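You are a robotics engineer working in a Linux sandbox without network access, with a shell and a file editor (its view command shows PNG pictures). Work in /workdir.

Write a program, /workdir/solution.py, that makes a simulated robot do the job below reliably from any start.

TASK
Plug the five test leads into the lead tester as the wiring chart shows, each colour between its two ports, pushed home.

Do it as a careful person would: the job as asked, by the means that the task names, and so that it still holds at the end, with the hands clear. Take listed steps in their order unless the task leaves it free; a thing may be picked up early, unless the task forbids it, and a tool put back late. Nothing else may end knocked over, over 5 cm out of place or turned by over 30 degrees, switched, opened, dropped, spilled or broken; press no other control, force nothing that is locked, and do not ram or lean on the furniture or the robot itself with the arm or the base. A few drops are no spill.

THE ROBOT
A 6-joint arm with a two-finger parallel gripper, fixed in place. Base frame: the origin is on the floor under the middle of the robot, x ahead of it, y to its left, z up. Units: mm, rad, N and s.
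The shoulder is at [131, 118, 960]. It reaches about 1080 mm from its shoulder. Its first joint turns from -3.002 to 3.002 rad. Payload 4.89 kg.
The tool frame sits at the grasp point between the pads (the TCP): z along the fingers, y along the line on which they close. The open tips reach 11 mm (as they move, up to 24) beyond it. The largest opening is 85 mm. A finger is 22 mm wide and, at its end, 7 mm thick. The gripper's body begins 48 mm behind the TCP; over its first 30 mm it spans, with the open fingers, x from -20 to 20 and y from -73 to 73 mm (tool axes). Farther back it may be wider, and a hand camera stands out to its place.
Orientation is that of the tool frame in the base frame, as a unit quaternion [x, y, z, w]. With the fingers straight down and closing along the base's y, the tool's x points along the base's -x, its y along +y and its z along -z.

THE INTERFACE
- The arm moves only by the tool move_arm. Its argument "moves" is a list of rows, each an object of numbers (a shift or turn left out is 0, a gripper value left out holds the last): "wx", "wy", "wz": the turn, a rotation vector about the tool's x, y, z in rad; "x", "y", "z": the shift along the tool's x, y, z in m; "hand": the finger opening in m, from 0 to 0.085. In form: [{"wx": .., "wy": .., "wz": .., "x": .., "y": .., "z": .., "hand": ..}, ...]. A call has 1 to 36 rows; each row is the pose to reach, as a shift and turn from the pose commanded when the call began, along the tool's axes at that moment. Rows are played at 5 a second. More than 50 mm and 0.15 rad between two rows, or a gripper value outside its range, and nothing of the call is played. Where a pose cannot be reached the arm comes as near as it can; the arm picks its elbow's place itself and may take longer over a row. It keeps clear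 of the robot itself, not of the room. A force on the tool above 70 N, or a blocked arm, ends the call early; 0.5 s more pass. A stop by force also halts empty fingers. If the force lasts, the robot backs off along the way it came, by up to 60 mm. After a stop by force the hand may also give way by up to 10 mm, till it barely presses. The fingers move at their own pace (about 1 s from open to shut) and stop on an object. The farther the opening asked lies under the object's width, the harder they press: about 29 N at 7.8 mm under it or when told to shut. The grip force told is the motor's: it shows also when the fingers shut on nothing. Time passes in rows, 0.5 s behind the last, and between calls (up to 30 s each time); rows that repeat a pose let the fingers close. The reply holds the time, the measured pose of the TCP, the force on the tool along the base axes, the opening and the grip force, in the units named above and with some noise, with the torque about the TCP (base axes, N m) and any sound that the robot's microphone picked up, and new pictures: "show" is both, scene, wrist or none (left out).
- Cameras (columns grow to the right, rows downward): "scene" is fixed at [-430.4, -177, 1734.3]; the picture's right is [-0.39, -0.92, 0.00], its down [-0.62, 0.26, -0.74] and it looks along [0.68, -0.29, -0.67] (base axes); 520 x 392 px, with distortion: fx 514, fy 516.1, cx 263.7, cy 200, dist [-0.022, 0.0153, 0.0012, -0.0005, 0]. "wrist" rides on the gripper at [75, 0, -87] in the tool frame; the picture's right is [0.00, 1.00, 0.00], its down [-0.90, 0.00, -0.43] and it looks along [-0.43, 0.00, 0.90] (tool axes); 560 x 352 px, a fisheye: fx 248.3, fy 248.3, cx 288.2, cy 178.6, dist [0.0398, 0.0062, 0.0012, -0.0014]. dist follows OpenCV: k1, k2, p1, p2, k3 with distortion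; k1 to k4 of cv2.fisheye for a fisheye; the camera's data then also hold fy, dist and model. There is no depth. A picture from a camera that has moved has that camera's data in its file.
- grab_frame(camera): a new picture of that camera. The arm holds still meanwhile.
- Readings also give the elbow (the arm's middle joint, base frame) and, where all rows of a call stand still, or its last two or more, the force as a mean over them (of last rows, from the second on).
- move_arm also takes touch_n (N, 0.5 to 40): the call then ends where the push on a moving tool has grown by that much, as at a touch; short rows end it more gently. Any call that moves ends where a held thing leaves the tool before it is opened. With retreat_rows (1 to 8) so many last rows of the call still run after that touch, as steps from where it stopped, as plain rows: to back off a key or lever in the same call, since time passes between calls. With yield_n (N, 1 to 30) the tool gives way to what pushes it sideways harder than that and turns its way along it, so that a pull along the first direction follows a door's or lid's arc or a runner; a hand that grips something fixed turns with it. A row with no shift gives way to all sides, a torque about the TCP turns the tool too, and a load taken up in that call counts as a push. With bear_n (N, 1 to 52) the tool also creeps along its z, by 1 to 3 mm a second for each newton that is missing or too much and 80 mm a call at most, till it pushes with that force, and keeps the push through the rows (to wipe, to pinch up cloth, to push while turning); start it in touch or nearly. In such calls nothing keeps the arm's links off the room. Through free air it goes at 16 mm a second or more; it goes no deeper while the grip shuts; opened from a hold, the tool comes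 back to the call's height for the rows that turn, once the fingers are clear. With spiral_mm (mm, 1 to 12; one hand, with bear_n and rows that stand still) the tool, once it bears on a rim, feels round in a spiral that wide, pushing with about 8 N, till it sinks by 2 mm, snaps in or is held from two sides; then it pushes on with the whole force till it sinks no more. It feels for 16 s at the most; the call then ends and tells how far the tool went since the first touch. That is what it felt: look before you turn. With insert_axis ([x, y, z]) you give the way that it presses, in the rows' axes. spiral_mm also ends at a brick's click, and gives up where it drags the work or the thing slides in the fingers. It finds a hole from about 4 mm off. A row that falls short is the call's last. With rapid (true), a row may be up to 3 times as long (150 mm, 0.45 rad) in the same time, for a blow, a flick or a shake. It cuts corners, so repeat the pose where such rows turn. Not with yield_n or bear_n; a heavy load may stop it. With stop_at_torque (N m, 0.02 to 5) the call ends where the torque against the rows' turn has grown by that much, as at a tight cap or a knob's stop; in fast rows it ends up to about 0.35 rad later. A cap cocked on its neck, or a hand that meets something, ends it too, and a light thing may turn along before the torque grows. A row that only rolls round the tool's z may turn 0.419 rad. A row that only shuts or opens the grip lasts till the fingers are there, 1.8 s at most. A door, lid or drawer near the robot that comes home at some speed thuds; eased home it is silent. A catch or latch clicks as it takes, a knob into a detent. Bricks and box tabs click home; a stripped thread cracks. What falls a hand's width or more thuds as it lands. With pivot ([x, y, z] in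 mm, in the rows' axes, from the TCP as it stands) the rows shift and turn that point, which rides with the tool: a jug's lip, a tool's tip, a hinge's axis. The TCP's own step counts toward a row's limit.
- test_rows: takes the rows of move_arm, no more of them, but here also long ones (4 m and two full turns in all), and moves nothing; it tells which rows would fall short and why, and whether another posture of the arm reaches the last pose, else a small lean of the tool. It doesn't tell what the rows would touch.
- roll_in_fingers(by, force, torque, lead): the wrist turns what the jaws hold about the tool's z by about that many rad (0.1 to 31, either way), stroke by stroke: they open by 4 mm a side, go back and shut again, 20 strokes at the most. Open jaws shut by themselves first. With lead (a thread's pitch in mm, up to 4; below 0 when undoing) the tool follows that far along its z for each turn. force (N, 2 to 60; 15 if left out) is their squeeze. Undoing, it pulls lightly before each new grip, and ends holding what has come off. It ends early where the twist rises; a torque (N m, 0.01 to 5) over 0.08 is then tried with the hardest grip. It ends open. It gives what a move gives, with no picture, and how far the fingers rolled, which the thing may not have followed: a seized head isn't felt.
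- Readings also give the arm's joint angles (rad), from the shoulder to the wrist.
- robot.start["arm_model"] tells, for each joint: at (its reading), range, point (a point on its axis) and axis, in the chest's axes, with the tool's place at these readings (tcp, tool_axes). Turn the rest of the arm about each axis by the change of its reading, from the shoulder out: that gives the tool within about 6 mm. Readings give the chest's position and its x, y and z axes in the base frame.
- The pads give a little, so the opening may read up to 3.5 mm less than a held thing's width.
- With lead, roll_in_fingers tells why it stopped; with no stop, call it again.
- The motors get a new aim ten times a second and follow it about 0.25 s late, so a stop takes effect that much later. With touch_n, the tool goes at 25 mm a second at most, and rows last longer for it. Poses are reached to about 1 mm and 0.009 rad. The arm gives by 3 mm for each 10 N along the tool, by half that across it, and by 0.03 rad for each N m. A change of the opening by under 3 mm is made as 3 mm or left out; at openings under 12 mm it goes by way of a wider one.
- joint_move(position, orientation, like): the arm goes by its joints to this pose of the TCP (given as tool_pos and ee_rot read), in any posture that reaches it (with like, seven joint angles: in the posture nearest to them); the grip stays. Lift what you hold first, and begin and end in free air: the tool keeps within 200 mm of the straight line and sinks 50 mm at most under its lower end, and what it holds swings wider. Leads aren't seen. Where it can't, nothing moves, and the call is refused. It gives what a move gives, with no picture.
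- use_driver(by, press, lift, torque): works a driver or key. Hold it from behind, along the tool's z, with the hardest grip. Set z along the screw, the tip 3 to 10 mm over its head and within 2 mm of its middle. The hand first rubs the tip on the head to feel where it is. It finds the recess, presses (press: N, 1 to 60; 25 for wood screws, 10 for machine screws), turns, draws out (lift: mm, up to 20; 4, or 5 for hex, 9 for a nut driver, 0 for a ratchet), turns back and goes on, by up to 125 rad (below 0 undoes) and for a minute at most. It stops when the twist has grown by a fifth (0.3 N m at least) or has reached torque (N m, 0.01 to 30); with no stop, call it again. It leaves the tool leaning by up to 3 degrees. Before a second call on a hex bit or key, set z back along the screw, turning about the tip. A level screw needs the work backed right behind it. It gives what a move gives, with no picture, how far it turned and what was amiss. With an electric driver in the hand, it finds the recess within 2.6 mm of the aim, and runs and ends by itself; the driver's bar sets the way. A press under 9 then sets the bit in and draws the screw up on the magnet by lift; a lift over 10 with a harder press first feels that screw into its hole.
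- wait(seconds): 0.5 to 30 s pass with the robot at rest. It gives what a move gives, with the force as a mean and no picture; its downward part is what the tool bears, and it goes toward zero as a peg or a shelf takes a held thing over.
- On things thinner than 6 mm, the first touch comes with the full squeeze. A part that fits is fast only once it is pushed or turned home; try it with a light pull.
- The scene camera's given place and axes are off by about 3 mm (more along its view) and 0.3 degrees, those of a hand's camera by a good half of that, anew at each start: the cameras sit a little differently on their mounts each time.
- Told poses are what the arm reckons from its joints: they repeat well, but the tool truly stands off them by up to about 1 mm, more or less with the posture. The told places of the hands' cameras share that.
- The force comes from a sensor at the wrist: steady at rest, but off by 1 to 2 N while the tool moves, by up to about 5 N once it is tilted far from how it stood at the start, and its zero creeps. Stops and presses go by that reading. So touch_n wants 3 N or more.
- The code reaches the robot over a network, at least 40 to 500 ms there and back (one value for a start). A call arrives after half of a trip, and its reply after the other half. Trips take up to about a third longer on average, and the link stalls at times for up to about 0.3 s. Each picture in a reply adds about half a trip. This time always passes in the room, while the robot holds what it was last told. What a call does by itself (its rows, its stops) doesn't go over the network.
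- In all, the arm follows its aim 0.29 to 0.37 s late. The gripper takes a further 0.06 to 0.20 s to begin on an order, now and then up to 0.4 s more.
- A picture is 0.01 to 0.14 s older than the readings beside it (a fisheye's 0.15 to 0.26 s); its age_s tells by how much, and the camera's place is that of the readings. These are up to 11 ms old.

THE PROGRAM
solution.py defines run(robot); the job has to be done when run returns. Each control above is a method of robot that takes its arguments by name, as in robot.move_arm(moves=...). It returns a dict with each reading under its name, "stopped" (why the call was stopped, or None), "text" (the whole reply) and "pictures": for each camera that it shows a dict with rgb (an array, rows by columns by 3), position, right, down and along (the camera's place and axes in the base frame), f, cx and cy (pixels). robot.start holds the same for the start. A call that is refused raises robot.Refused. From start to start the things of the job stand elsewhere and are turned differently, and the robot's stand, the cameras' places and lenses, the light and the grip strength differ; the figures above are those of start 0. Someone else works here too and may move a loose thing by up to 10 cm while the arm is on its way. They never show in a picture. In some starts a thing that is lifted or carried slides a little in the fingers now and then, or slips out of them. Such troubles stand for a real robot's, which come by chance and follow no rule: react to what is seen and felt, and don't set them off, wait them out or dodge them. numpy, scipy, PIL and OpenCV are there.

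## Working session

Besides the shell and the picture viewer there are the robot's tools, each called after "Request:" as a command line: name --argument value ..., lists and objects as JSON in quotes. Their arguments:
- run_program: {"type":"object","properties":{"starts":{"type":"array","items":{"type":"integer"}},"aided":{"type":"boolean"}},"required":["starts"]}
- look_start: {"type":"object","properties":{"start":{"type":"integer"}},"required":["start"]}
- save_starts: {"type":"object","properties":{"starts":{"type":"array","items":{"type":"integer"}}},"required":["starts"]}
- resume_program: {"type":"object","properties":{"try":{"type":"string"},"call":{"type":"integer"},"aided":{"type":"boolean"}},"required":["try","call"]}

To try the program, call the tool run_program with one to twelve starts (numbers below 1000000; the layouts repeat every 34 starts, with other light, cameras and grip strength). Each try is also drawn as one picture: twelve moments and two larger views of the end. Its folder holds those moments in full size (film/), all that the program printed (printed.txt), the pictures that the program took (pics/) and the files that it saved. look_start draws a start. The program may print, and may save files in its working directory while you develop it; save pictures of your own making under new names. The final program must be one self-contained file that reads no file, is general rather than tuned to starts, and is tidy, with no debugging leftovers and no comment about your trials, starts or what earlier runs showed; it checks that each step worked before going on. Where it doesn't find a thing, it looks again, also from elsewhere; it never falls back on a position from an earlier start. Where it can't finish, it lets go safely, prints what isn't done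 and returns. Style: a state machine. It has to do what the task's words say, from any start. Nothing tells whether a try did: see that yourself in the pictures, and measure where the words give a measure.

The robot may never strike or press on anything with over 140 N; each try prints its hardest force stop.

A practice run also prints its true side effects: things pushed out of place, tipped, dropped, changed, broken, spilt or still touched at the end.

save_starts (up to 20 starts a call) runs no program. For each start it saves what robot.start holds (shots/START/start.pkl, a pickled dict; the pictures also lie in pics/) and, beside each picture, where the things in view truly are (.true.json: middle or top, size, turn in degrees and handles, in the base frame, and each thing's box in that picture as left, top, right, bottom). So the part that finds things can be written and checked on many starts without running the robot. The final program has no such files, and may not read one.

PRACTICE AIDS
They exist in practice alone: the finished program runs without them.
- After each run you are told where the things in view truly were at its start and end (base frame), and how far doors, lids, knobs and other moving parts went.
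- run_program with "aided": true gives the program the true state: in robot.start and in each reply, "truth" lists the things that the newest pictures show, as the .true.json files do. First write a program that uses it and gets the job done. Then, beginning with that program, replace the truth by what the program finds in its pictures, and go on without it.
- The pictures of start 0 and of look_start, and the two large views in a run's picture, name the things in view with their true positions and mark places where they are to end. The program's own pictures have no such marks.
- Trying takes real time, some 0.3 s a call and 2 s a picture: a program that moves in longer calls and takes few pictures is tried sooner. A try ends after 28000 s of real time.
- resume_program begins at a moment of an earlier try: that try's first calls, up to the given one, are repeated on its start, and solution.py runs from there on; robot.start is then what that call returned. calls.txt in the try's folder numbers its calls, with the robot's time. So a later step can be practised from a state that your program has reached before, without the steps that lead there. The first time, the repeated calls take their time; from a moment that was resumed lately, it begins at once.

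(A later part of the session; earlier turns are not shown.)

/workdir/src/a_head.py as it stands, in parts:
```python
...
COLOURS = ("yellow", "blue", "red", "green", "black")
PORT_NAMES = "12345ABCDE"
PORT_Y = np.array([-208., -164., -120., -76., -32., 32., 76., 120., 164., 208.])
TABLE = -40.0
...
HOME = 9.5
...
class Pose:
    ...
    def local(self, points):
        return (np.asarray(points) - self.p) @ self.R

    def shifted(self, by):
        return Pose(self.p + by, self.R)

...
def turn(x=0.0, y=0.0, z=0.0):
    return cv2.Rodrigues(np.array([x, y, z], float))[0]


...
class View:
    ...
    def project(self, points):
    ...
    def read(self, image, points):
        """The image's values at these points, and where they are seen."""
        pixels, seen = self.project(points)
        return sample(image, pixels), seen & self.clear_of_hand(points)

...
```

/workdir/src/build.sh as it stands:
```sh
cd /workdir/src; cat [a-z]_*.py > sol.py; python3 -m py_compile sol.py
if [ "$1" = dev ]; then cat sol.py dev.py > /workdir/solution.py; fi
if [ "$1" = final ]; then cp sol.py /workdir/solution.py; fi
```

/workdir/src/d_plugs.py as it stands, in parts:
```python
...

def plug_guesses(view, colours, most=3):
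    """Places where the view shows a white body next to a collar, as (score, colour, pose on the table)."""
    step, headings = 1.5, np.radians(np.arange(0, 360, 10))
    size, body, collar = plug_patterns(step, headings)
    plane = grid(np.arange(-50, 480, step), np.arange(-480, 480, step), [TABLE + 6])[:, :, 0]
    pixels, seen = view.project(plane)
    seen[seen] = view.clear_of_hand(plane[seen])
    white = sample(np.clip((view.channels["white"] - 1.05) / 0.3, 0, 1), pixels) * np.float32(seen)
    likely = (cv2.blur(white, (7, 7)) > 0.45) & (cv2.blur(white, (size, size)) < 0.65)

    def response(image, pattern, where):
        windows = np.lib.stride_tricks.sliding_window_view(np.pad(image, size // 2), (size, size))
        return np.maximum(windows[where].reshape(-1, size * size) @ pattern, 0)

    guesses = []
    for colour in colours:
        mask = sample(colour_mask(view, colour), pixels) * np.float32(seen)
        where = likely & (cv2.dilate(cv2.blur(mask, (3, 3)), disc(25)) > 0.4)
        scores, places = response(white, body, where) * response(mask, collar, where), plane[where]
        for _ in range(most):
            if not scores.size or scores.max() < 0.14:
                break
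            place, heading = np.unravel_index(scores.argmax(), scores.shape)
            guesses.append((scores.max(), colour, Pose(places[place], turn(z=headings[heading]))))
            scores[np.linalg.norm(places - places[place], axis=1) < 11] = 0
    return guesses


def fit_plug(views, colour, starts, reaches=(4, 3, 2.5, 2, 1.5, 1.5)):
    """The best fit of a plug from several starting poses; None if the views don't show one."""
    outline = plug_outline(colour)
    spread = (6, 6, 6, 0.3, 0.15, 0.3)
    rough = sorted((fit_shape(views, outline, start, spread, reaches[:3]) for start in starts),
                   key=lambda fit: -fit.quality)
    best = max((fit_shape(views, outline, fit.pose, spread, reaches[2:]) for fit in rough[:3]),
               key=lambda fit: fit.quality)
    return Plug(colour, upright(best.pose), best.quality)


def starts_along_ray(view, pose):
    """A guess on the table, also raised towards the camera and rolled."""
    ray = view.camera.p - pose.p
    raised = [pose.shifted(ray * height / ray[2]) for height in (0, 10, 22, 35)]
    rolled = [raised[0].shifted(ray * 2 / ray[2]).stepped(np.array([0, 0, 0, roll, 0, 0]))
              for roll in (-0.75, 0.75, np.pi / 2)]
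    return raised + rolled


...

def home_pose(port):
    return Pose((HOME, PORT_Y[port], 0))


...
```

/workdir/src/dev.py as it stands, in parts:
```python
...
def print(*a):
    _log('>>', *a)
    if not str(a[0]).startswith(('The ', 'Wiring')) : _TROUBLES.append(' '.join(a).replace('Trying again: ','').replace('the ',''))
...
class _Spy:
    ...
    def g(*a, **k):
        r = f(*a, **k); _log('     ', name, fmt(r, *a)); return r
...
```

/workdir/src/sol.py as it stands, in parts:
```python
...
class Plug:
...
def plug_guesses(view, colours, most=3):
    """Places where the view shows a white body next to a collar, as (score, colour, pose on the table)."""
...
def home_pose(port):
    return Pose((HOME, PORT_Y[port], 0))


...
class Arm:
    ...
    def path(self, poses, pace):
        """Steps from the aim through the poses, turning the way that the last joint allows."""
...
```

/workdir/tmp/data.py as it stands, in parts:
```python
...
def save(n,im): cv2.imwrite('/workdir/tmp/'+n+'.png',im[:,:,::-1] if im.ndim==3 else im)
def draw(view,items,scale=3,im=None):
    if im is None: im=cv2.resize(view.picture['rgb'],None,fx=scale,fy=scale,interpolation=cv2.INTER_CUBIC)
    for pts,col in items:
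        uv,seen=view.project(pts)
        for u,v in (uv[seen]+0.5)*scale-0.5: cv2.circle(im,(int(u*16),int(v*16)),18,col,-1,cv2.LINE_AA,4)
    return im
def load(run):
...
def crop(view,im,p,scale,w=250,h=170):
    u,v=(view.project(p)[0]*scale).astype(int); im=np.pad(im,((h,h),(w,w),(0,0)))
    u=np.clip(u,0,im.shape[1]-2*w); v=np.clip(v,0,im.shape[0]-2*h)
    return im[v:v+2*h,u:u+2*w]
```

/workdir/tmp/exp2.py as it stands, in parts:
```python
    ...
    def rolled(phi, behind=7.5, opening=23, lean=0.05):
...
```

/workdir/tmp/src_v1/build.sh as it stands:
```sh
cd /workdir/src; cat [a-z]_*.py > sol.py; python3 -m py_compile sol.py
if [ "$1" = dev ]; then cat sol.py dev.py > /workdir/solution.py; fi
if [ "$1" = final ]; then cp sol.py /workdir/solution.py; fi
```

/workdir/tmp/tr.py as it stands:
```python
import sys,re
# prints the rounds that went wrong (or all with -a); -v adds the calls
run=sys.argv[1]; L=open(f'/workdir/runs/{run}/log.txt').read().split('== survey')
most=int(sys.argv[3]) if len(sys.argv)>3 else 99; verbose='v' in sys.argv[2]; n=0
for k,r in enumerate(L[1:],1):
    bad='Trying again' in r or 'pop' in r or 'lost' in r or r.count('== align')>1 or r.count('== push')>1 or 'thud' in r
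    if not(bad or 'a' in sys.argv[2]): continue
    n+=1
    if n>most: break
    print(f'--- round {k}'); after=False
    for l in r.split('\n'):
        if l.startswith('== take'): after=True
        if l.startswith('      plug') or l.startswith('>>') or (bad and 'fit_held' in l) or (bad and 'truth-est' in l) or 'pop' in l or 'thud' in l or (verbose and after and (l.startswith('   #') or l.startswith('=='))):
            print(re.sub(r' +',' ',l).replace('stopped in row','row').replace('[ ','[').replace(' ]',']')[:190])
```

View /workdir/tmp/m.png

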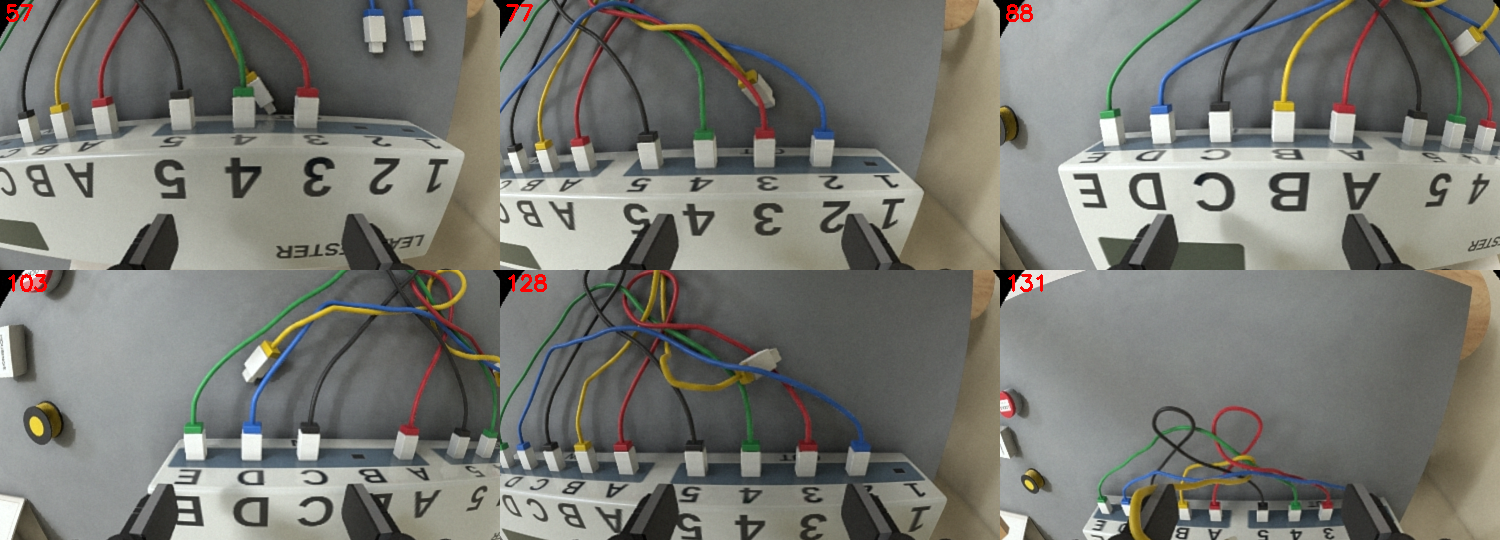

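```bash
cd /workdir/tmp; for s in 5 6 37; do echo "=== $s"; grep -m10 "loose" ../runs/015_start$s/log.txt | awk '{printf "%s ", $0}' | sed 's/  */ /g; s/loose //g; s/q0\.[0-9]* //g; s/ -3[0-9.]* *\]/]/g; s/ p[-0-9.]* r[-0-9]*//g'; echo; python3 tr.py 015_start$s a | grep -v "^---\|is in port\|laid down" | cut -c1-118; done
```

```text
=== 5
 blue [ 94.4 -187.4] h26 yellow [ 98.3 -117.2] h-22 blue [ 100.8 -235.8] h26 green [ 69.7 -32.9] h14 yellow [106.8 -72.1] h-22 green [ 57.2 9.6] h15 red [ 82.3 118.] h-34 black [ 19.9 187.8] h-30 black [ 41.9 228.2] h-29 red [ 50.2 84.] h-36 <<A 
 plug red >A q0.65 [49.3 83.4 -33.] h-35 p-3.3 r2 | cost 0.0 behind 7.5 open 27 entry None tool [60.3 75.3 -11.6] h-35
 plug yellow >B q0.81 [98.8 -117.7 -32.8] h-21 p1.5 r0 | cost 0.0 behind 7.5 open 27 entry None tool [109.5 -121.8 -12
 plug blue >2 q0.67 [94.2 -187.8 -33.3] h27 p-1.4 r-3 | cost 0.0 behind 7.5 open 27 entry None tool [105.6 -181.4 -11.
 plug black >C q0.71 [40.8 227.7 -33.] h-30 p-0.6 r2 | cost 0.0 behind 7.5 open 27 entry None tool [51.5 221.1 -11.8] 
 plug red >3 q0.65 [73.6 129.5 -33.3] h-34 p-1.6 r4 | cost 6.3 behind 7.5 open 23 entry [4. 6.] tool [82.5 126.4 -12.6
>> Trying again: the fingers met something on their way down
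 plug red >3 q0.61 [51. 111.9 -32.7] h-25 p-1.1 r1 | cost 1.5 behind 7.5 open 27 entry [7. -12.] tool [62.3 106.4 -11.
 plug yellow >1 q0.61 [52.7 -100.8 -33.2] h60 p0.5 r1 | cost 1.0 behind 7.5 open 27 entry [-3. 6.] tool [60.5 -87.8 -1
 plug black >5 q0.65 [22. 185.5 -34.] h-36 p-0.1 r0 | cost 1.7 behind 7.5 open 23 entry None tool [35.3 177.3 -11.6] h
 plug blue >D q0.77 [87.3 -250.4 -34.] h33 p-0.5 r0 | cost 0.0 behind 7.5 open 27 entry None tool [97.9 -243.5 -12.1] 
 plug green >4 q0.60 [54.8 -20.3 -31.7] h25 p10.7 r-3 | cost 3.4 behind 98 open 13 entry [0. 0.] tool [142.8 20.4 -11.
 plug green >E q0.63 [128.3 -26.8 -23.8] h-23 p14.8 r-80 | cost 1.9 behind 43 open 17 entry None tool [167.9 -41.4 0.5
 plug green >E q0.74 [189.3 -91.6 -31.4] h40 p-0.0 r-17 | cost 0.0 behind 7.5 open 27 entry None tool [196.8 -81.2 -9.
 plug green >4 q0.58 [97.5 -50.2 -29.] h44 p-3.0 r54 | cost 2.8 behind 83 open 17 entry None tool [155.5 8. -16.] h44 
 plug green >4 q0.71 [161.7 63.2 -32.3] h68 p-0.5 r-89 | cost 1.1 behind 13 open 27 entry None tool [171.2 85.9 -11.5]
 plug green >4 q0.68 [145.8 83.2 -31.6] h86 p-6.0 r0 | cost 0.1 behind 7.5 open 27 entry None tool [146.9 97.6 -11.7] 
>> All five leads are plugged in.
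=== 6
 red [ 96.9 117.6] h7 blue [ 101.5 -193.2] h8 black [162.2 161.1] h-20 green [ 76.9 26.] h-21 red [100.6 76.5] h9 yellow [ 51.3 -108.1] h-15 <<1 blue [ 117.1 -144.6] h7 yellow [ 65.1 -61.5] h-14 black [162. 199.5] h-16 green [ 60.5 -17.1] h-21 
 plug yellow >1 q0.80 [50.8 -108. -33.2] h-16 p0.1 r1 | cost 0.0 behind 7.5 open 27 entry None tool [62.5 -111.5 -12.]
 plug blue >2 q0.83 [114.3 -149.2 -33.7] h-16 p0.7 r0 | cost 0.0 behind 7.5 open 27 entry None tool [125.8 -152.6 -12.
 plug green >4 q0.85 [76.5 26.5 -34.] h-21 p0.6 r1 | cost 0.0 behind 7.5 open 27 entry None tool [87.8 22.1 -12.1] h-2
 plug red >A q0.78 [100.1 76.9 -33.8] h9 p0.7 r1 | cost 0.0 behind 7.5 open 27 entry None tool [112. 78.7 -12.1] h9 p-
 plug blue >D q0.73 [31. -197.8 -33.7] h-16 p0.8 r-0 | cost 2.7 behind 7.5 open 27 entry [11. 18.] tool [45.5 -202.1 -
 plug red >3 q0.86 [91.4 120.1 -33.9] h15 p0.2 r-1 | cost 0.0 behind 7.5 open 27 entry None tool [103.2 123.6 -12.] h1
 plug black >C q0.75 [159.8 202.6 -33.8] h-52 p1.5 r-2 | cost 0.0 behind 7.5 open 27 entry None tool [167.4 193.5 -12.
 plug green >E q0.76 [18.7 0.3 -34.4] h-39 p1.8 r1 | cost 3.8 behind 153 open 17 entry None tool [146.1 -80.9 -16.] h-
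 plug green >E q0.55 [73.8 -66.5 -33.7] h-31 p0.8 r4 | cost 3.0 behind 43 open 17 entry None tool [113.3 -84.4 -12.8] 
 plug green >E q0.84 [81.3 -176.9 -33.1] h19 p7.4 r-1 | cost 0.0 behind 7.5 open 27 entry None tool [89.9 -173.6 -12.9
 plug yellow >B q0.80 [18.4 -34.3 -33.7] h-42 p1.3 r1 | cost 2.8 behind 98 open 17 entry None tool [93.9 -96. -16.] h-
 plug yellow >B q0.79 [133.4 -62.4 -34.2] h-68 p0.6 r-3 | cost 0.0 behind 7.5 open 27 entry None tool [138.5 -73.6 -11
 plug black >5 q0.62 [56.6 -46.6 -32.1] h37 p13.5 r-2 | cost 6.0 behind 7.5 open 23 entry [-7. 0.] tool [62. -38.3 -12
>> All five leads are plugged in.
=== 37
 red [ 84.9 103.9] h-22 blue [ 69.4 -265.8] h4 green [ 24.7 45.3] h-8 blue [ 66.2 -220.1] h4 <<2 black [ 69.9 220.8] h-30 red [101.7 140.6] h-43 green [ 19.9 3.1] h-3 yellow [ 28.6 -81.9] h19 black [ 91.1 262.2] h-30 yellow [ 65.2 -109.8] h20 
 plug blue >2 q0.82 [64.7 -220.1 -33.6] h4 p0.4 r-2 | cost 0.0 behind 7.5 open 27 entry None tool [76.8 -218.9 -11.8] 
 plug yellow >1 q0.72 [27.2 -81.8 -34.1] h21 p-0.5 r-0 | cost 0.0 behind 7.5 open 27 entry None tool [39. -77.4 -12.1]
 plug green >4 q0.80 [31.9 44.6 -33.3] h-29 p0.4 r3 | cost 0.1 behind 7.5 open 27 entry None tool [45.1 36.6 -11.2] h-
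 plug yellow >B q0.71 [18.1 -141.2 -33.4] h-22 p0.6 r5 | cost 3.6 behind 43 open 17 entry [-10. 18.] tool [57.8 -157. 
 plug yellow >B q0.68 [81.6 -108.5 -32.4] h-39 p7.4 r1 | cost 0.0 behind 7.5 open 27 entry None tool [88.7 -114.3 -12.
 plug black >C q0.64 [70.3 220.8 -33.9] h-28 p1.2 r3 | cost 0.0 behind 7.5 open 27 entry None tool [80.6 214.8 -11.7] 
 plug green >E q0.70 [22.6 4.2 -33.8] h-37 p1.4 r3 | cost 1.2 behind 10.5 open 27 entry None tool [37.4 -6.1 -11.2] h-
 plug black >5 q0.67 [90.9 262.2 -34.2] h-34 p1.5 r1 | cost 0.0 behind 7.5 open 27 entry None tool [100.4 255.4 -12.1]
 plug red >A q0.60 [76.5 97.5 -33.3] h-42 p1.3 r3 | cost 3.0 behind -12 open 27 entry [30. 0.] tool [70.5 102.3 -11.8]
 plug red >A q0.66 [141. 147.4 -32.7] h-59 p3.0 r3 | cost 0.0 behind 7.5 open 27 entry None tool [146.3 137.8 -12.] h-
 plug red >3 q0.76 [98. 133.3 -33.5] h-37 p-0.2 r3 | cost 0.0 behind 7.5 open 27 entry None tool [107.6 125.2 -11.6] h
 plug blue >D q0.77 [65.6 -267.6 -33.8] h17 p0.6 r-0 | cost 0.0 behind 7.5 open 27 entry None tool [77.1 -264. -12.2] 
>> All five leads are plugged in.
```

```bash
cd /workdir/tmp; cat > t_drag.py <<'E'
import re,glob,numpy as np,sys
PY=dict(zip("12345ABCDE",[-208,-164,-120,-76,-32,32,76,120,164,208]))
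rows=[]
for f in sorted(glob.glob('/workdir/runs/01[15]_*/log.txt')):
    R=open(f).read().split('== survey')[1:]
    def loose(r): return [(m[0],np.array(m[1].split(),float),float(m[2]),m[3]) for m in re.findall(r'loose (\w+) q\S+ \[([^\]]*)\] h(\S+) p\S+ r\S+ ?(?:<<(\w))?',r)]
    for a,b in zip(R,R[1:]):
        A=loose(a); ch=[p for p in A if p[3]]
        if not ch or 'is in port' not in a: continue
        ch=ch[0]; mate=[p for p in A if p[0]==ch[0] and not p[3]]; after=[p for p in loose(b) if p[0]==ch[0]]
        if len(mate)==1 and len(after)==1:
            m=mate[0]; dy=PY[ch[3]]-ch[1][1]; s=np.sign(dy)
            rows.append((abs(dy),ch[1][0],s*(m[1][1]-ch[1][1]),s*m[2],m[1][0],after[0][1][0]-m[1][0],s*(after[0][1][1]-m[1][1]),s*after[0][2]))
rows=np.array(rows); rows=rows[np.argsort(rows[:,0])]
print('way x1 mateside h x2 | dx dy h2')
print('; '.join(' '.join(f'{v:.0f}' for v in r[:5])+' | '+' '.join(f'{v:.0f}' for v in r[5:]) for r in rows))
E
python3 t_drag.py
```

```text
way x1 mateside h x2 | dx dy h2
3 148 46 -9 155 | -12 26 -50; 5 75 -42 -22 57 | -1 -0 -17; 7 27 46 -2 29 | 0 -0 -2; 8 72 -41 -28 50 | -2 -0 -16; 12 182 -49 9 189 | -16 -41 74; 15 115 43 1 102 | -71 6 16; 17 146 44 16 133 | -40 48 -40; 20 77 -41 14 85 | 0 0 12; 24 94 -48 25 101 | -13 -15 34; 28 82 -46 4 84 | -1 -1 7; 30 111 -43 19 127 | -2 -4 38; 30 68 -46 -8 61 | -0 -1 -8; 34 140 -41 -28 118 | -29 -21 35; 38 50 -40 26 70 | -1 -1 20; 40 67 -46 -3 64 | -2 -1 6; 40 41 -46 7 46 | -0 0 7; 41 64 -45 -10 57 | -0 -0 -8; 42 77 -45 -12 68 | -2 -2 -2; 45 101 -41 -6 97 | -5 -2 -15; 46 55 -43 1 58 | -13 -4 -0; 46 90 -43 -19 76 | -4 -3 12; 47 83 -45 -13 73 | -3 -2 12; 47 27 -46 -3 23 | 0 0 -2; 49 43 -46 1 42 | -0 -1 -3; 52 50 -34 34 82 | -6 -10 36; 53 55 -44 -15 44 | -2 -1 3; 53 35 -46 2 36 | -0 -0 1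; 56 66 -46 4 69 | -1 -1 13; 56 66 -46 4 69 | -1 -1 14; 59 66 -41 13 72 | -0 -0 14; 59 71 -45 28 77 | 2 0 38; 60 84 -46 -8 78 | -3 -2 16; 61 62 -41 28 83 | 0 -0 28; 66 58 -42 -19 43 | -3 -2 5; 68 92 -45 -9 85 | -4 -3 21; 69 77 -32 41 96 | -2 0 27; 75 79 -40 -30 56 | -4 -2 9; 75 39 45 -12 48 | -13 -1 34; 77 101 -44 12 111 | -3 -4 37; 83 160 226 5 72 | 0 0 5; 84 29 39 29 19 | 18 4 41; 85 40 29 0 19 | 1 -12 13; 86 163 -55 7 158 | -7 -11 63; 91 19 -37 30 46 | 18 13 25; 96 41 -43 -23 24 | -2 -2 9; 98 114 -43 23 132 | -1 -2 40; 98 108 -33 -5 119 | -32 -15 31; 98 127 44 18 114 | 19 -33 51; 100 51 -47 14 65 | -2 -2 32; 100 32 46 9 32 | 0 0 31; 102 69 -40 30 91 | 0 -0 36; 102 77 43 20 61 | -4 -2 50; 105 51 46 2 50 | -3 -2 42; 107 63 45 -19 73 | -43 9 29; 108 42 40 29 20 | 4 2 29; 109 22 -45 -6 18 | -1 -2 12; 113 36 -44 -13 25 | -2 -2 15; 113 52 45 11 43 | -2 -1 37; 114 23 46 4 46 | -3 -0 44; 114 47 43 18 33 | 1 0 33; 116 141 24 29 106 | -7 -10 37; 120 32 38 30 19 | 21 10 42; 121 34 39 29 19 | 9 4 37; 121 71 32 20 50 | 2 -6 33; 122 102 45 -12 111 | -78 10 17; 122 34 46 3 32 | 2 -1 30; 127 29 28 -21 66 | -39 29 23; 127 28 28 -20 64 | -36 25 26; 132 27 46 -7 33 | 0 -2 32; 135 58 46 -9 66 | 4 -4 55; 136 65 46 -8 71 | -18 -3 12; 142 119 40 -29 141 | 9 -28 60; 153 84 46 -4 87 | -18 -6 44; 180 45 46 -9 52 | 2 -4 50; 193 99 45 -23 107 | -24 24 -0; 202 110 46 1 109 | -5 6 69; 213 81 -43 19 93 | -1 -2 41; 214 47 46 -6 60 | -12 15 42; 253 70 -41 28 91 | 0 -2 62; 300 189 42 31 84 | 14 -0 44
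```

```bash
cd /workdir/tmp; cat > t_find.py <<'E'
from data import *
import re
W=dict(yellow=(0, 6), blue=(1, 8), red=(2, 5), green=(3, 9), black=(4, 7))
def cases(pattern):
    for d in sorted(glob.glob(pattern)):
        run=os.path.basename(d); view=load(run); L=open(d+'/log.txt').read()
        for b in L.split('== survey')[1:]:
            ids=[int(x) for x in re.findall(r'PIC (\d+)',b)][:3]
            if len(ids)<3: continue
            F=Pose(*view.replies[ids[0]]['frame']); tr=[]
            for k in ids:
                for x in view.replies[k].get('truth',[]):
                    if x['name'].endswith('plug'):
                        p=F.local(x['centre']); c=x['name'].split()[0]
                        if not any(c==c2 and np.linalg.norm(p-p2)<9 for c2,p2 in tr): tr.append((c,p))
            loose=[(c,p) for c,p in tr if not(p[0]<16 and abs(p[2])<4)]
            seated=[Plug(c,home_pose(np.abs(PORT_Y-p[1]).argmin()),1) for c,p in tr if (p[0]<16 and abs(p[2])<4)]
            found=[(m[0],float(m[1]),np.array(m[2].split(),float)) for m in re.findall(r'loose (\w+) q(\S+) \[([^\]]*)\]',b)]
            yield run,view,ids,loose,seated,found,b
if __name__=='__main__':
    n=0; miss=[]; false=[]
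    for run,view,ids,loose,seated,found,b in cases(sys.argv[1]):
        if '== choose' not in b and '== press' in b: continue
        for c,p in loose:
            n+=1
            if not any(c==c2 and q>0 and np.linalg.norm(p-p2)<9 for c2,q,p2 in found): miss.append((run,ids,c,p))
        for c2,q,p2 in found:
            if not any(c==c2 and np.linalg.norm(p-p2)<9 for c,p in loose): false.append((run,ids,c2,q,p2))
    print(n,len(miss),len(false))
    for m in miss: print('miss',m[0][4:],m[1][0],m[2],m[3].round())
    for m in false: print('false',m[0][4:],m[1][0],m[2],m[3],m[4].round())
    pickle.dump(miss,open('miss.pkl','wb'))
E
python3 t_find.py '/workdir/runs/01[15]_*'
```

```text
1075 111 10
miss start0 75 yellow [  13. -209.    4.]
miss start0 81 yellow [  13. -209.    4.]
miss start3 45 yellow [  65. -194.  -21.]
miss start3 73 yellow [  64. -189.  -21.]
miss start3 82 yellow [  64. -189.  -21.]
miss start3 91 yellow [  65. -189.  -21.]
miss start3 100 yellow [  73. -189.  -21.]
miss start3 109 yellow [  73. -187.  -20.]
miss start3 118 yellow [  73. -187.  -20.]
miss start3 127 yellow [  73. -187.  -20.]
miss start3 136 yellow [  69. -185.  -20.]
miss start13 79 yellow [ 91. -88. -14.]
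miss start13 90 yellow [ 90. -87. -14.]
miss start13 99 yellow [ 85. -80.  -9.]
miss start13 112 yellow [ 84. -83. -10.]
miss start13 130 yellow [  51. -136.  143.]
miss start13 130 yellow [144.  -9. 160.]
miss start13 130 yellow [ 45. 156. 150.]
miss start5 11 red [10. 31.  4.]
miss start5 18 yellow [10. 75.  4.]
miss start5 18 red [10. 31.  4.]
miss start5 25 yellow [10. 75.  4.]
miss start5 25 blue [  13. -165.    4.]
miss start5 25 red [10. 31.  4.]
miss start5 32 yellow [10. 75.  4.]
miss start5 32 blue [  13. -165.    4.]
miss start5 32 red [10. 31.  4.]
miss start5 32 black [ 10. 119.   4.]
miss start5 38 yellow [10. 75.  4.]
miss start5 38 blue [  13. -165.    4.]
miss start5 38 red [10. 31.  4.]
miss start5 38 black [ 10. 119.   4.]
miss start5 45 yellow [10. 75.  4.]
miss start5 45 blue [  13. -165.    4.]
miss start5 45 red [10. 31.  4.]
miss start5 45 red [  12. -121.    4.]
miss start5 45 black [ 11. 119.   4.]
miss start5 52 yellow [10. 75.  4.]
miss start5 52 yellow [  12. -209.    4.]
miss start5 52 blue [  13. -165.    4.]
miss start5 52 red [10. 31.  4.]
miss start5 52 red [  12. -121.    4.]
miss start5 52 black [ 11. 119.   4.]
miss start5 59 yellow [10. 75.  4.]
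miss start5 59 yellow [  12. -209.    4.]
miss start5 59 blue [  13. -165.    4.]
miss start5 59 red [10. 31.  4.]
miss start5 59 red [  12. -121.    4.]
miss start5 59 black [ 11. -33.   4.]
miss start5 59 black [ 11. 119.   4.]
miss start5 66 yellow [10. 75.  4.]
miss start5 66 yellow [  12. -209.    4.]
miss start5 66 blue [  9. 163.   4.]
miss start5 66 blue [  13. -165.    4.]
miss start5 66 red [10. 31.  4.]
miss start5 66 red [  12. -121.    4.]
miss start5 66 black [ 11. -33.   4.]
miss start5 66 black [ 11. 119.   4.]
miss start5 72 yellow [10. 75.  4.]
miss start5 72 yellow [  12. -209.    4.]
miss start5 72 blue [ 10. 163.   4.]
miss start5 72 blue [  13. -165.    4.]
miss start5 72 red [10. 31.  4.]
miss start5 72 red [  12. -121.    4.]
miss start5 72 black [ 11. -33.   4.]
miss start5 72 black [ 11. 119.   4.]
miss start5 78 yellow [10. 75.  4.]
miss start5 78 yellow [  12. -209.    4.]
miss start5 78 blue [ 10. 163.   4.]
miss start5 78 blue [  13. -165.    4.]
miss start5 78 red [10. 31.  4.]
miss start5 78 red [  12. -121.    4.]
miss start5 78 black [ 11. -33.   4.]
miss start5 78 black [ 11. 119.   4.]
miss start5 85 yellow [10. 75.  4.]
miss start5 85 yellow [  12. -209.    4.]
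miss start5 85 blue [ 10. 163.   4.]
miss start5 85 blue [  13. -165.    4.]
miss start5 85 red [10. 31.  4.]
miss start5 85 red [  12. -121.    4.]
miss start5 85 green [  9. 207.   4.]
miss start5 85 black [ 11. -33.   4.]
miss start5 85 black [ 11. 119.   4.]
miss start5 91 yellow [10. 75.  4.]
miss start5 91 yellow [  12. -209.    4.]
miss start5 91 blue [ 10. 163.   4.]
miss start5 91 blue [  13. -165.    4.]
miss start5 91 red [10. 31.  4.]
miss start5 91 red [  12. -121.    4.]
miss start5 91 green [  9. 207.   4.]
miss start5 91 black [ 11. -33.   4.]
miss start5 91 black [ 11. 119.   4.]
miss start5 97 yellow [10. 75.  4.]
miss start5 97 yellow [  12. -209.    4.]
miss start5 97 blue [ 10. 163.   4.]
miss start5 97 blue [  13. -165.    4.]
miss start5 97 red [10. 31.  4.]
miss start5 97 red [  12. -121.    4.]
miss start5 97 green [  9. 207.   4.]
miss start5 97 black [ 11. -33.   4.]
miss start5 97 black [ 11. 119.   4.]
miss start5 104 yellow [10. 75.  4.]
miss start5 104 yellow [  12. -209.    4.]
miss start5 104 blue [ 10. 163.   4.]
miss start5 104 blue [  13. -165.    4.]
miss start5 104 red [10. 31.  4.]
miss start5 104 red [  12. -121.    4.]
miss start5 104 green [ 11. -77.   4.]
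miss start5 104 green [ 10. 207.   4.]
miss start5 104 black [ 11. -33.   4.]
miss start5 104 black [ 11. 119.   4.]
false start3 73 yellow 0.42 [  58. -193.  -31.]
false start3 82 yellow 0.43 [  58. -192.  -31.]
false start3 91 yellow 0.44 [  57. -191.  -33.]
false start3 100 yellow 0.48 [  67. -192.  -32.]
false start3 109 yellow 0.53 [  65. -191.  -34.]
false start3 118 yellow 0.47 [  65. -191.  -35.]
false start3 127 yellow 0.49 [  65. -191.  -35.]
false start3 136 yellow 0.49 [  64. -186.  -30.]
false start13 79 yellow 0.45 [31. 93. -1.]
false start13 112 yellow 0.47 [  7.  68. -21.]
```

```bash
cd /workdir/tmp; cat > t_find2.py <<'E'
from t_find import *
errs={}
for run,view,ids,loose,seated,found,b in cases('/workdir/runs/01[15]_*'):
    pass
for d in sorted(glob.glob('/workdir/runs/01[15]_*')):
    view=load(os.path.basename(d)); k=max(view.replies); F=Pose(*view.replies[k]['frame'])
    P=np.array([F.local(x['centre']) for kk in range(k-3,k+1) for x in view.replies[kk]['truth'] if x['name'].endswith('plug')])
    P[:,1]-=PORT_Y[np.abs(P[:,1,None]-PORT_Y).argmin(1)]; P[:,0]-=HOME
    print(os.path.basename(d)[9:],np.median(P,0).round(1),end='; ')
print()
ims=[]
for run,ids,c,p in [('011_start3',[73,74,75],'yellow',(64,-189,-21)),('011_start3',[109,110,111],'yellow',(73,-187,-20)),('015_start13',[79,80,81],'yellow',(91,-88,-14)),('015_start13',[112,113,114],'yellow',(84,-83,-10))]:
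    view=load(run); row=[]
    for k in ids:
        v=view(k); gs=plug_guesses(v,[c]); print(k,[(round(float(s),2),g.p[:2].round().tolist(),round(np.degrees(g.heading))) for s,_,g in gs])
        row.append(crop(v,draw(v,[],4),np.array(p,float),4,180,130))
    ims.append(np.hstack(row))
save('m',np.vstack(ims))
E
python3 t_find2.py
```

```text
0 [-0.1 -2.7  3.1]; 1 [-2.9 -0.6  0.1]; 3 [-1.   0.1  2.8]; 8 [-0.6  0.2  2.2]; 10 [-0.6  0.1 -0.7]; 11 [-1.2 -1.5  2.8]; 12 [-2.5 -1.   0.6]; 13 [-1.7  0.1  0.9]; 14 [-2.2  0.7  1.7]; 2 [-2.6 -1.  -2.4]; 37 [-0.2 -0.   1.8]; 4 [ 0.7 -2.  -0.5]; 5 [ 1.1 -1.4  4.3]; 6 [-2.6 -1.1  2.3]; 7 [-1.8 -0.5  1.1]; 9 [ 0.1 -2.1  1.6]; 
73 [(0.47, [-8.0, -255.0], 0), (0.32, [-12.0, -266.0], 0), (0.19, [2.0, -250.0], -30)]
74 [(0.55, [-24.0, -249.0], 30), (0.5, [296.0, -315.0], 70), (0.31, [304.0, -306.0], 60)]
75 [(0.71, [-5.0, -218.0], 0), (0.47, [280.0, -376.0], 120), (0.45, [64.0, -200.0], 90)]
109 [(0.88, [-11.0, -213.0], 0), (0.6, [73.0, -194.0], 90), (0.43, [274.0, -406.0], 110)]
110 [(0.43, [76.0, -192.0], 180), (0.42, [318.0, -336.0], 80), (0.37, [307.0, -340.0], 120)]
111 [(0.47, [-8.0, -248.0], 0), (0.4, [-11.0, -261.0], 0), (0.36, [184.0, -294.0], -170)]
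79 [(0.9, [-11.0, 117.0], -10), (0.55, [272.0, -405.0], 120), (0.49, [54.0, 374.0], 140)]
80 [(0.89, [-28.0, 93.0], 0), (0.46, [324.0, -332.0], 80), (0.43, [312.0, -339.0], 110)]
81 [(0.92, [-11.0, 69.0], 0), (0.78, [88.0, -104.0], -80), (0.39, [-4.0, 78.0], -60)]
112 [(0.84, [-11.0, 112.0], -10), (0.64, [78.0, -75.0], 140), (0.58, [55.0, 402.0], 160)]
113 [(0.96, [-28.0, 90.0], -10), (0.83, [74.0, -88.0], 140), (0.48, [308.0, -326.0], 80)]
114 [(0.84, [-10.0, 66.0], 0), (0.61, [84.0, -104.0], 180), (0.37, [82.0, -92.0], 130)]
```

View /workdir/tmp/m.png

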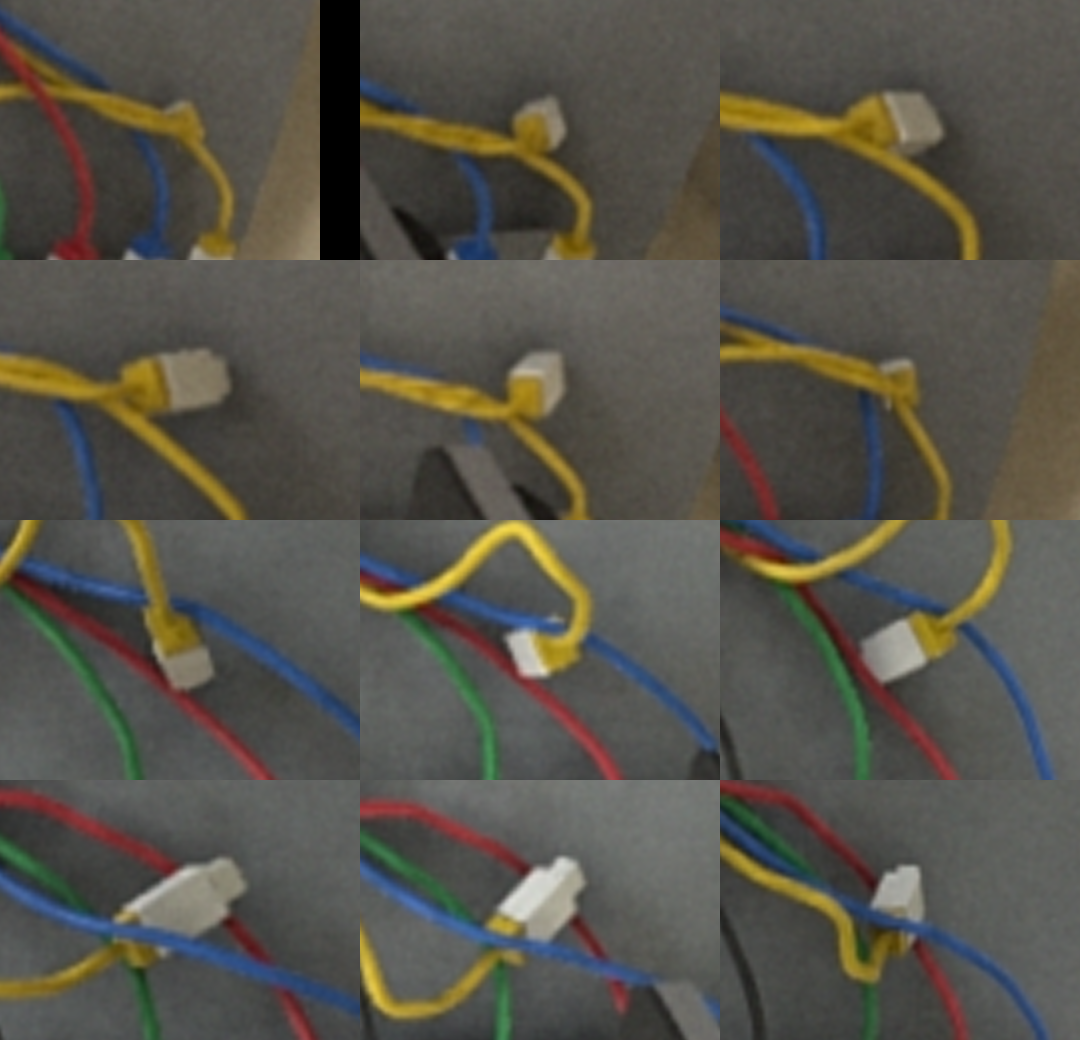

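```bash
cd /workdir/src; python3 - <<'E'
def sub(f,a,b):
    s=open(f).read(); assert s.count(a)==1,(f,a,s.count(a)); open(f,'w').write(s.replace(a,b))
s=open('d_plugs.py').read()
a=s.index('def starts_along_ray'); b=s.index('def home_pose')
s=s[:a]+'''def lying_starts(view, pose):
    """A guess on the table, also raised towards the camera and rolled."""
    ray = view.camera.p - pose.p
    raised = [pose.shifted(ray * height / ray[2]) for height in (0, 10, 22, 35)]
    return raised + [pose.shifted(ray * 2 / ray[2]) @ Pose(R=turn(x=roll)) for roll in (-0.75, 0.75, np.pi / 2)]


def hanging_starts(view, pose):
    """A guess on the table as a plug that is caught up in cords would look from there."""
    ray = view.camera.p - pose.p
    return [pose.shifted(ray * height / ray[2]) @ Pose(R=turn(z=yaw) @ turn(y=pitch) @ turn(x=roll))
            for height, (pitch, yaw), roll in itertools.product(
                (8, 17, 27, 40), ((0.5, 0), (-0.55, 0), (-1.1, -0.4), (-1.1, 0.4)), (0, np.pi / 2))]


def find_plugs(views, wanted, seated):
    """The loose plugs in the views: at most wanted[colour] of each colour, none of them in a seated pose."""
    colours = [colour for colour in COLOURS if wanted[colour]]
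    guesses = sorted(((*guess, view) for view in views for guess in plug_guesses(view, colours)),
                     key=lambda guess: -guess[0])
    sure, fitted = [], []
    for starts in (lying_starts, hanging_starts):
        for _, colour, pose, view in guesses:
            spot = view.project(pose.p)[0]
            if sum(plug.colour == colour for plug in sure) >= wanted[colour] or any(
                    plug.colour == colour and np.linalg.norm(view.project(plug.pose.p)[0] - spot) < 7 for plug in sure + seated):
                continue
            plug = fit_plug(views, colour, starts(view, pose))
            if is_new(plug, sure + seated):
                fitted.append(plug)
                sure += [plug] * int(plug.quality > 0.58)
    plugs = []
    for plug in sorted(fitted, key=lambda plug: -plug.quality):
        if sum(other.colour == plug.colour for other in plugs) < wanted[plug.colour] and is_new(plug, plugs):
            plugs.append(plug)
    return plugs


def is_new(plug, known):
    """Whether a fit can be a loose plug, and not one of the known ones over again."""
    x, _, z = plug.pose.p
    doubt = 22 * (plug.quality < 0.55)
    return plug.seen and x > 4 and z > TABLE - 10 and all(
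        np.linalg.norm(other.pose.p - plug.pose.p) > 10 + doubt * (other.colour == plug.colour) for other in known)


'''+s[b:]
s=s.replace('def plug_guesses(view, colours, most=3):','def plug_guesses(view, colours, most=4):')
s=s.replace("spread = (6, 6, 6, 0.3, 0.15, 0.3)","spread = (6, 6, 6, 0.3, 0.2, 0.3)")
s=s.replace('''"""The best fit of a plug from several starting poses; None if the views don't show one."""''','''"""The best fit of a plug from several starting poses."""''')
open('d_plugs.py','w').write(s)
E
sh build.sh; cd ../tmp; cat > t_find3.py <<'E'
from t_find import *
import random
random.seed(1)
n=0;miss=0;false=0;T=[]
for run,view,ids,loose,seated,found,b in cases(sys.argv[1]):
    loose=[(c,p) for c,p in loose if not(p[0]<16 and abs(p[2])<7)]
    hard=any(p[2]>-27 for c,p in loose)
    if not loose or not(hard or random.random()<float(sys.argv[2])): continue
    ports=re.findall(r'(\w):-?[\d.]+/',b.split('== ')[0].split('ports')[-1])
    seated=[Plug(next(c for c in W if PORT_NAMES.index(k) in W[c]),home_pose(PORT_NAMES.index(k)),1) for k in ports]
    wanted={c:2-sum(p.colour==c for p in seated) for c in COLOURS}
    vs=[view(k) for k in ids]; t=time.time(); ps=find_plugs(vs,wanted,seated); T.append(time.time()-t)
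    for c,p in loose:
        n+=1; m=[q for q in ps if q.colour==c and np.linalg.norm(q.pose.p-p)<9]
        if not m: miss+=1; print('miss',run[4:],ids[0],c,p.round())
        elif p[2]>-22: print('  ok',run[4:],ids[0],f'{m[0].quality:.2f} p{np.degrees(np.arcsin(m[0].pose.R[2,0])):.0f}',end=';')
    for q in ps:
        if not any(q.colour==c and np.linalg.norm(q.pose.p-p)<9 for c,p in loose): false+=1; print('false',run[4:],ids[0],q.colour,f'{q.quality:.2f}',q.pose.p.round())
print(n,miss,false,np.mean(T),np.max(T))
E
python3 t_find3.py '/workdir/runs/01[15]_*' 0.15
```

```text
  ok start3 38 0.45 p29;miss start3 45 yellow [  65. -194.  -21.]
false start3 45 yellow 0.37 [  71. -260.  -25.]
  ok start3 52 0.46 p30;  ok start3 59 0.55 p35;  ok start3 66 0.44 p34;miss start3 73 yellow [  64. -189.  -21.]
false start3 73 yellow 0.42 [ 305. -283.  -20.]
  ok start3 82 0.41 p40;  ok start3 91 0.38 p43;miss start3 100 yellow [  73. -189.  -21.]
false start3 100 yellow 0.50 [ 314. -292.  -29.]
  ok start3 109 0.56 p46;  ok start3 118 0.43 p59;  ok start3 127 0.55 p46;miss start3 136 yellow [  69. -185.  -20.]
false start3 136 yellow 0.40 [ 324. -322.  -22.]
  ok start13 79 0.37 p60;miss start13 90 yellow [ 90. -87. -14.]
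  ok start13 99 0.52 p38;  ok start13 106 0.56 p32;  ok start13 112 0.57 p38;  ok start13 121 0.57 p37;miss start13 130 yellow [  51. -136.  143.]
miss start13 130 yellow [144.  -9. 160.]
miss start13 130 yellow [ 45. 156. 150.]
miss start5 52 green [ 70. -35. -30.]
miss start5 59 green [ 70. -35. -30.]
miss start5 66 green [ 70. -35. -30.]
  ok start5 72 0.63 p16;194 11 4 1.3242219845453898 3.283310651779175
```

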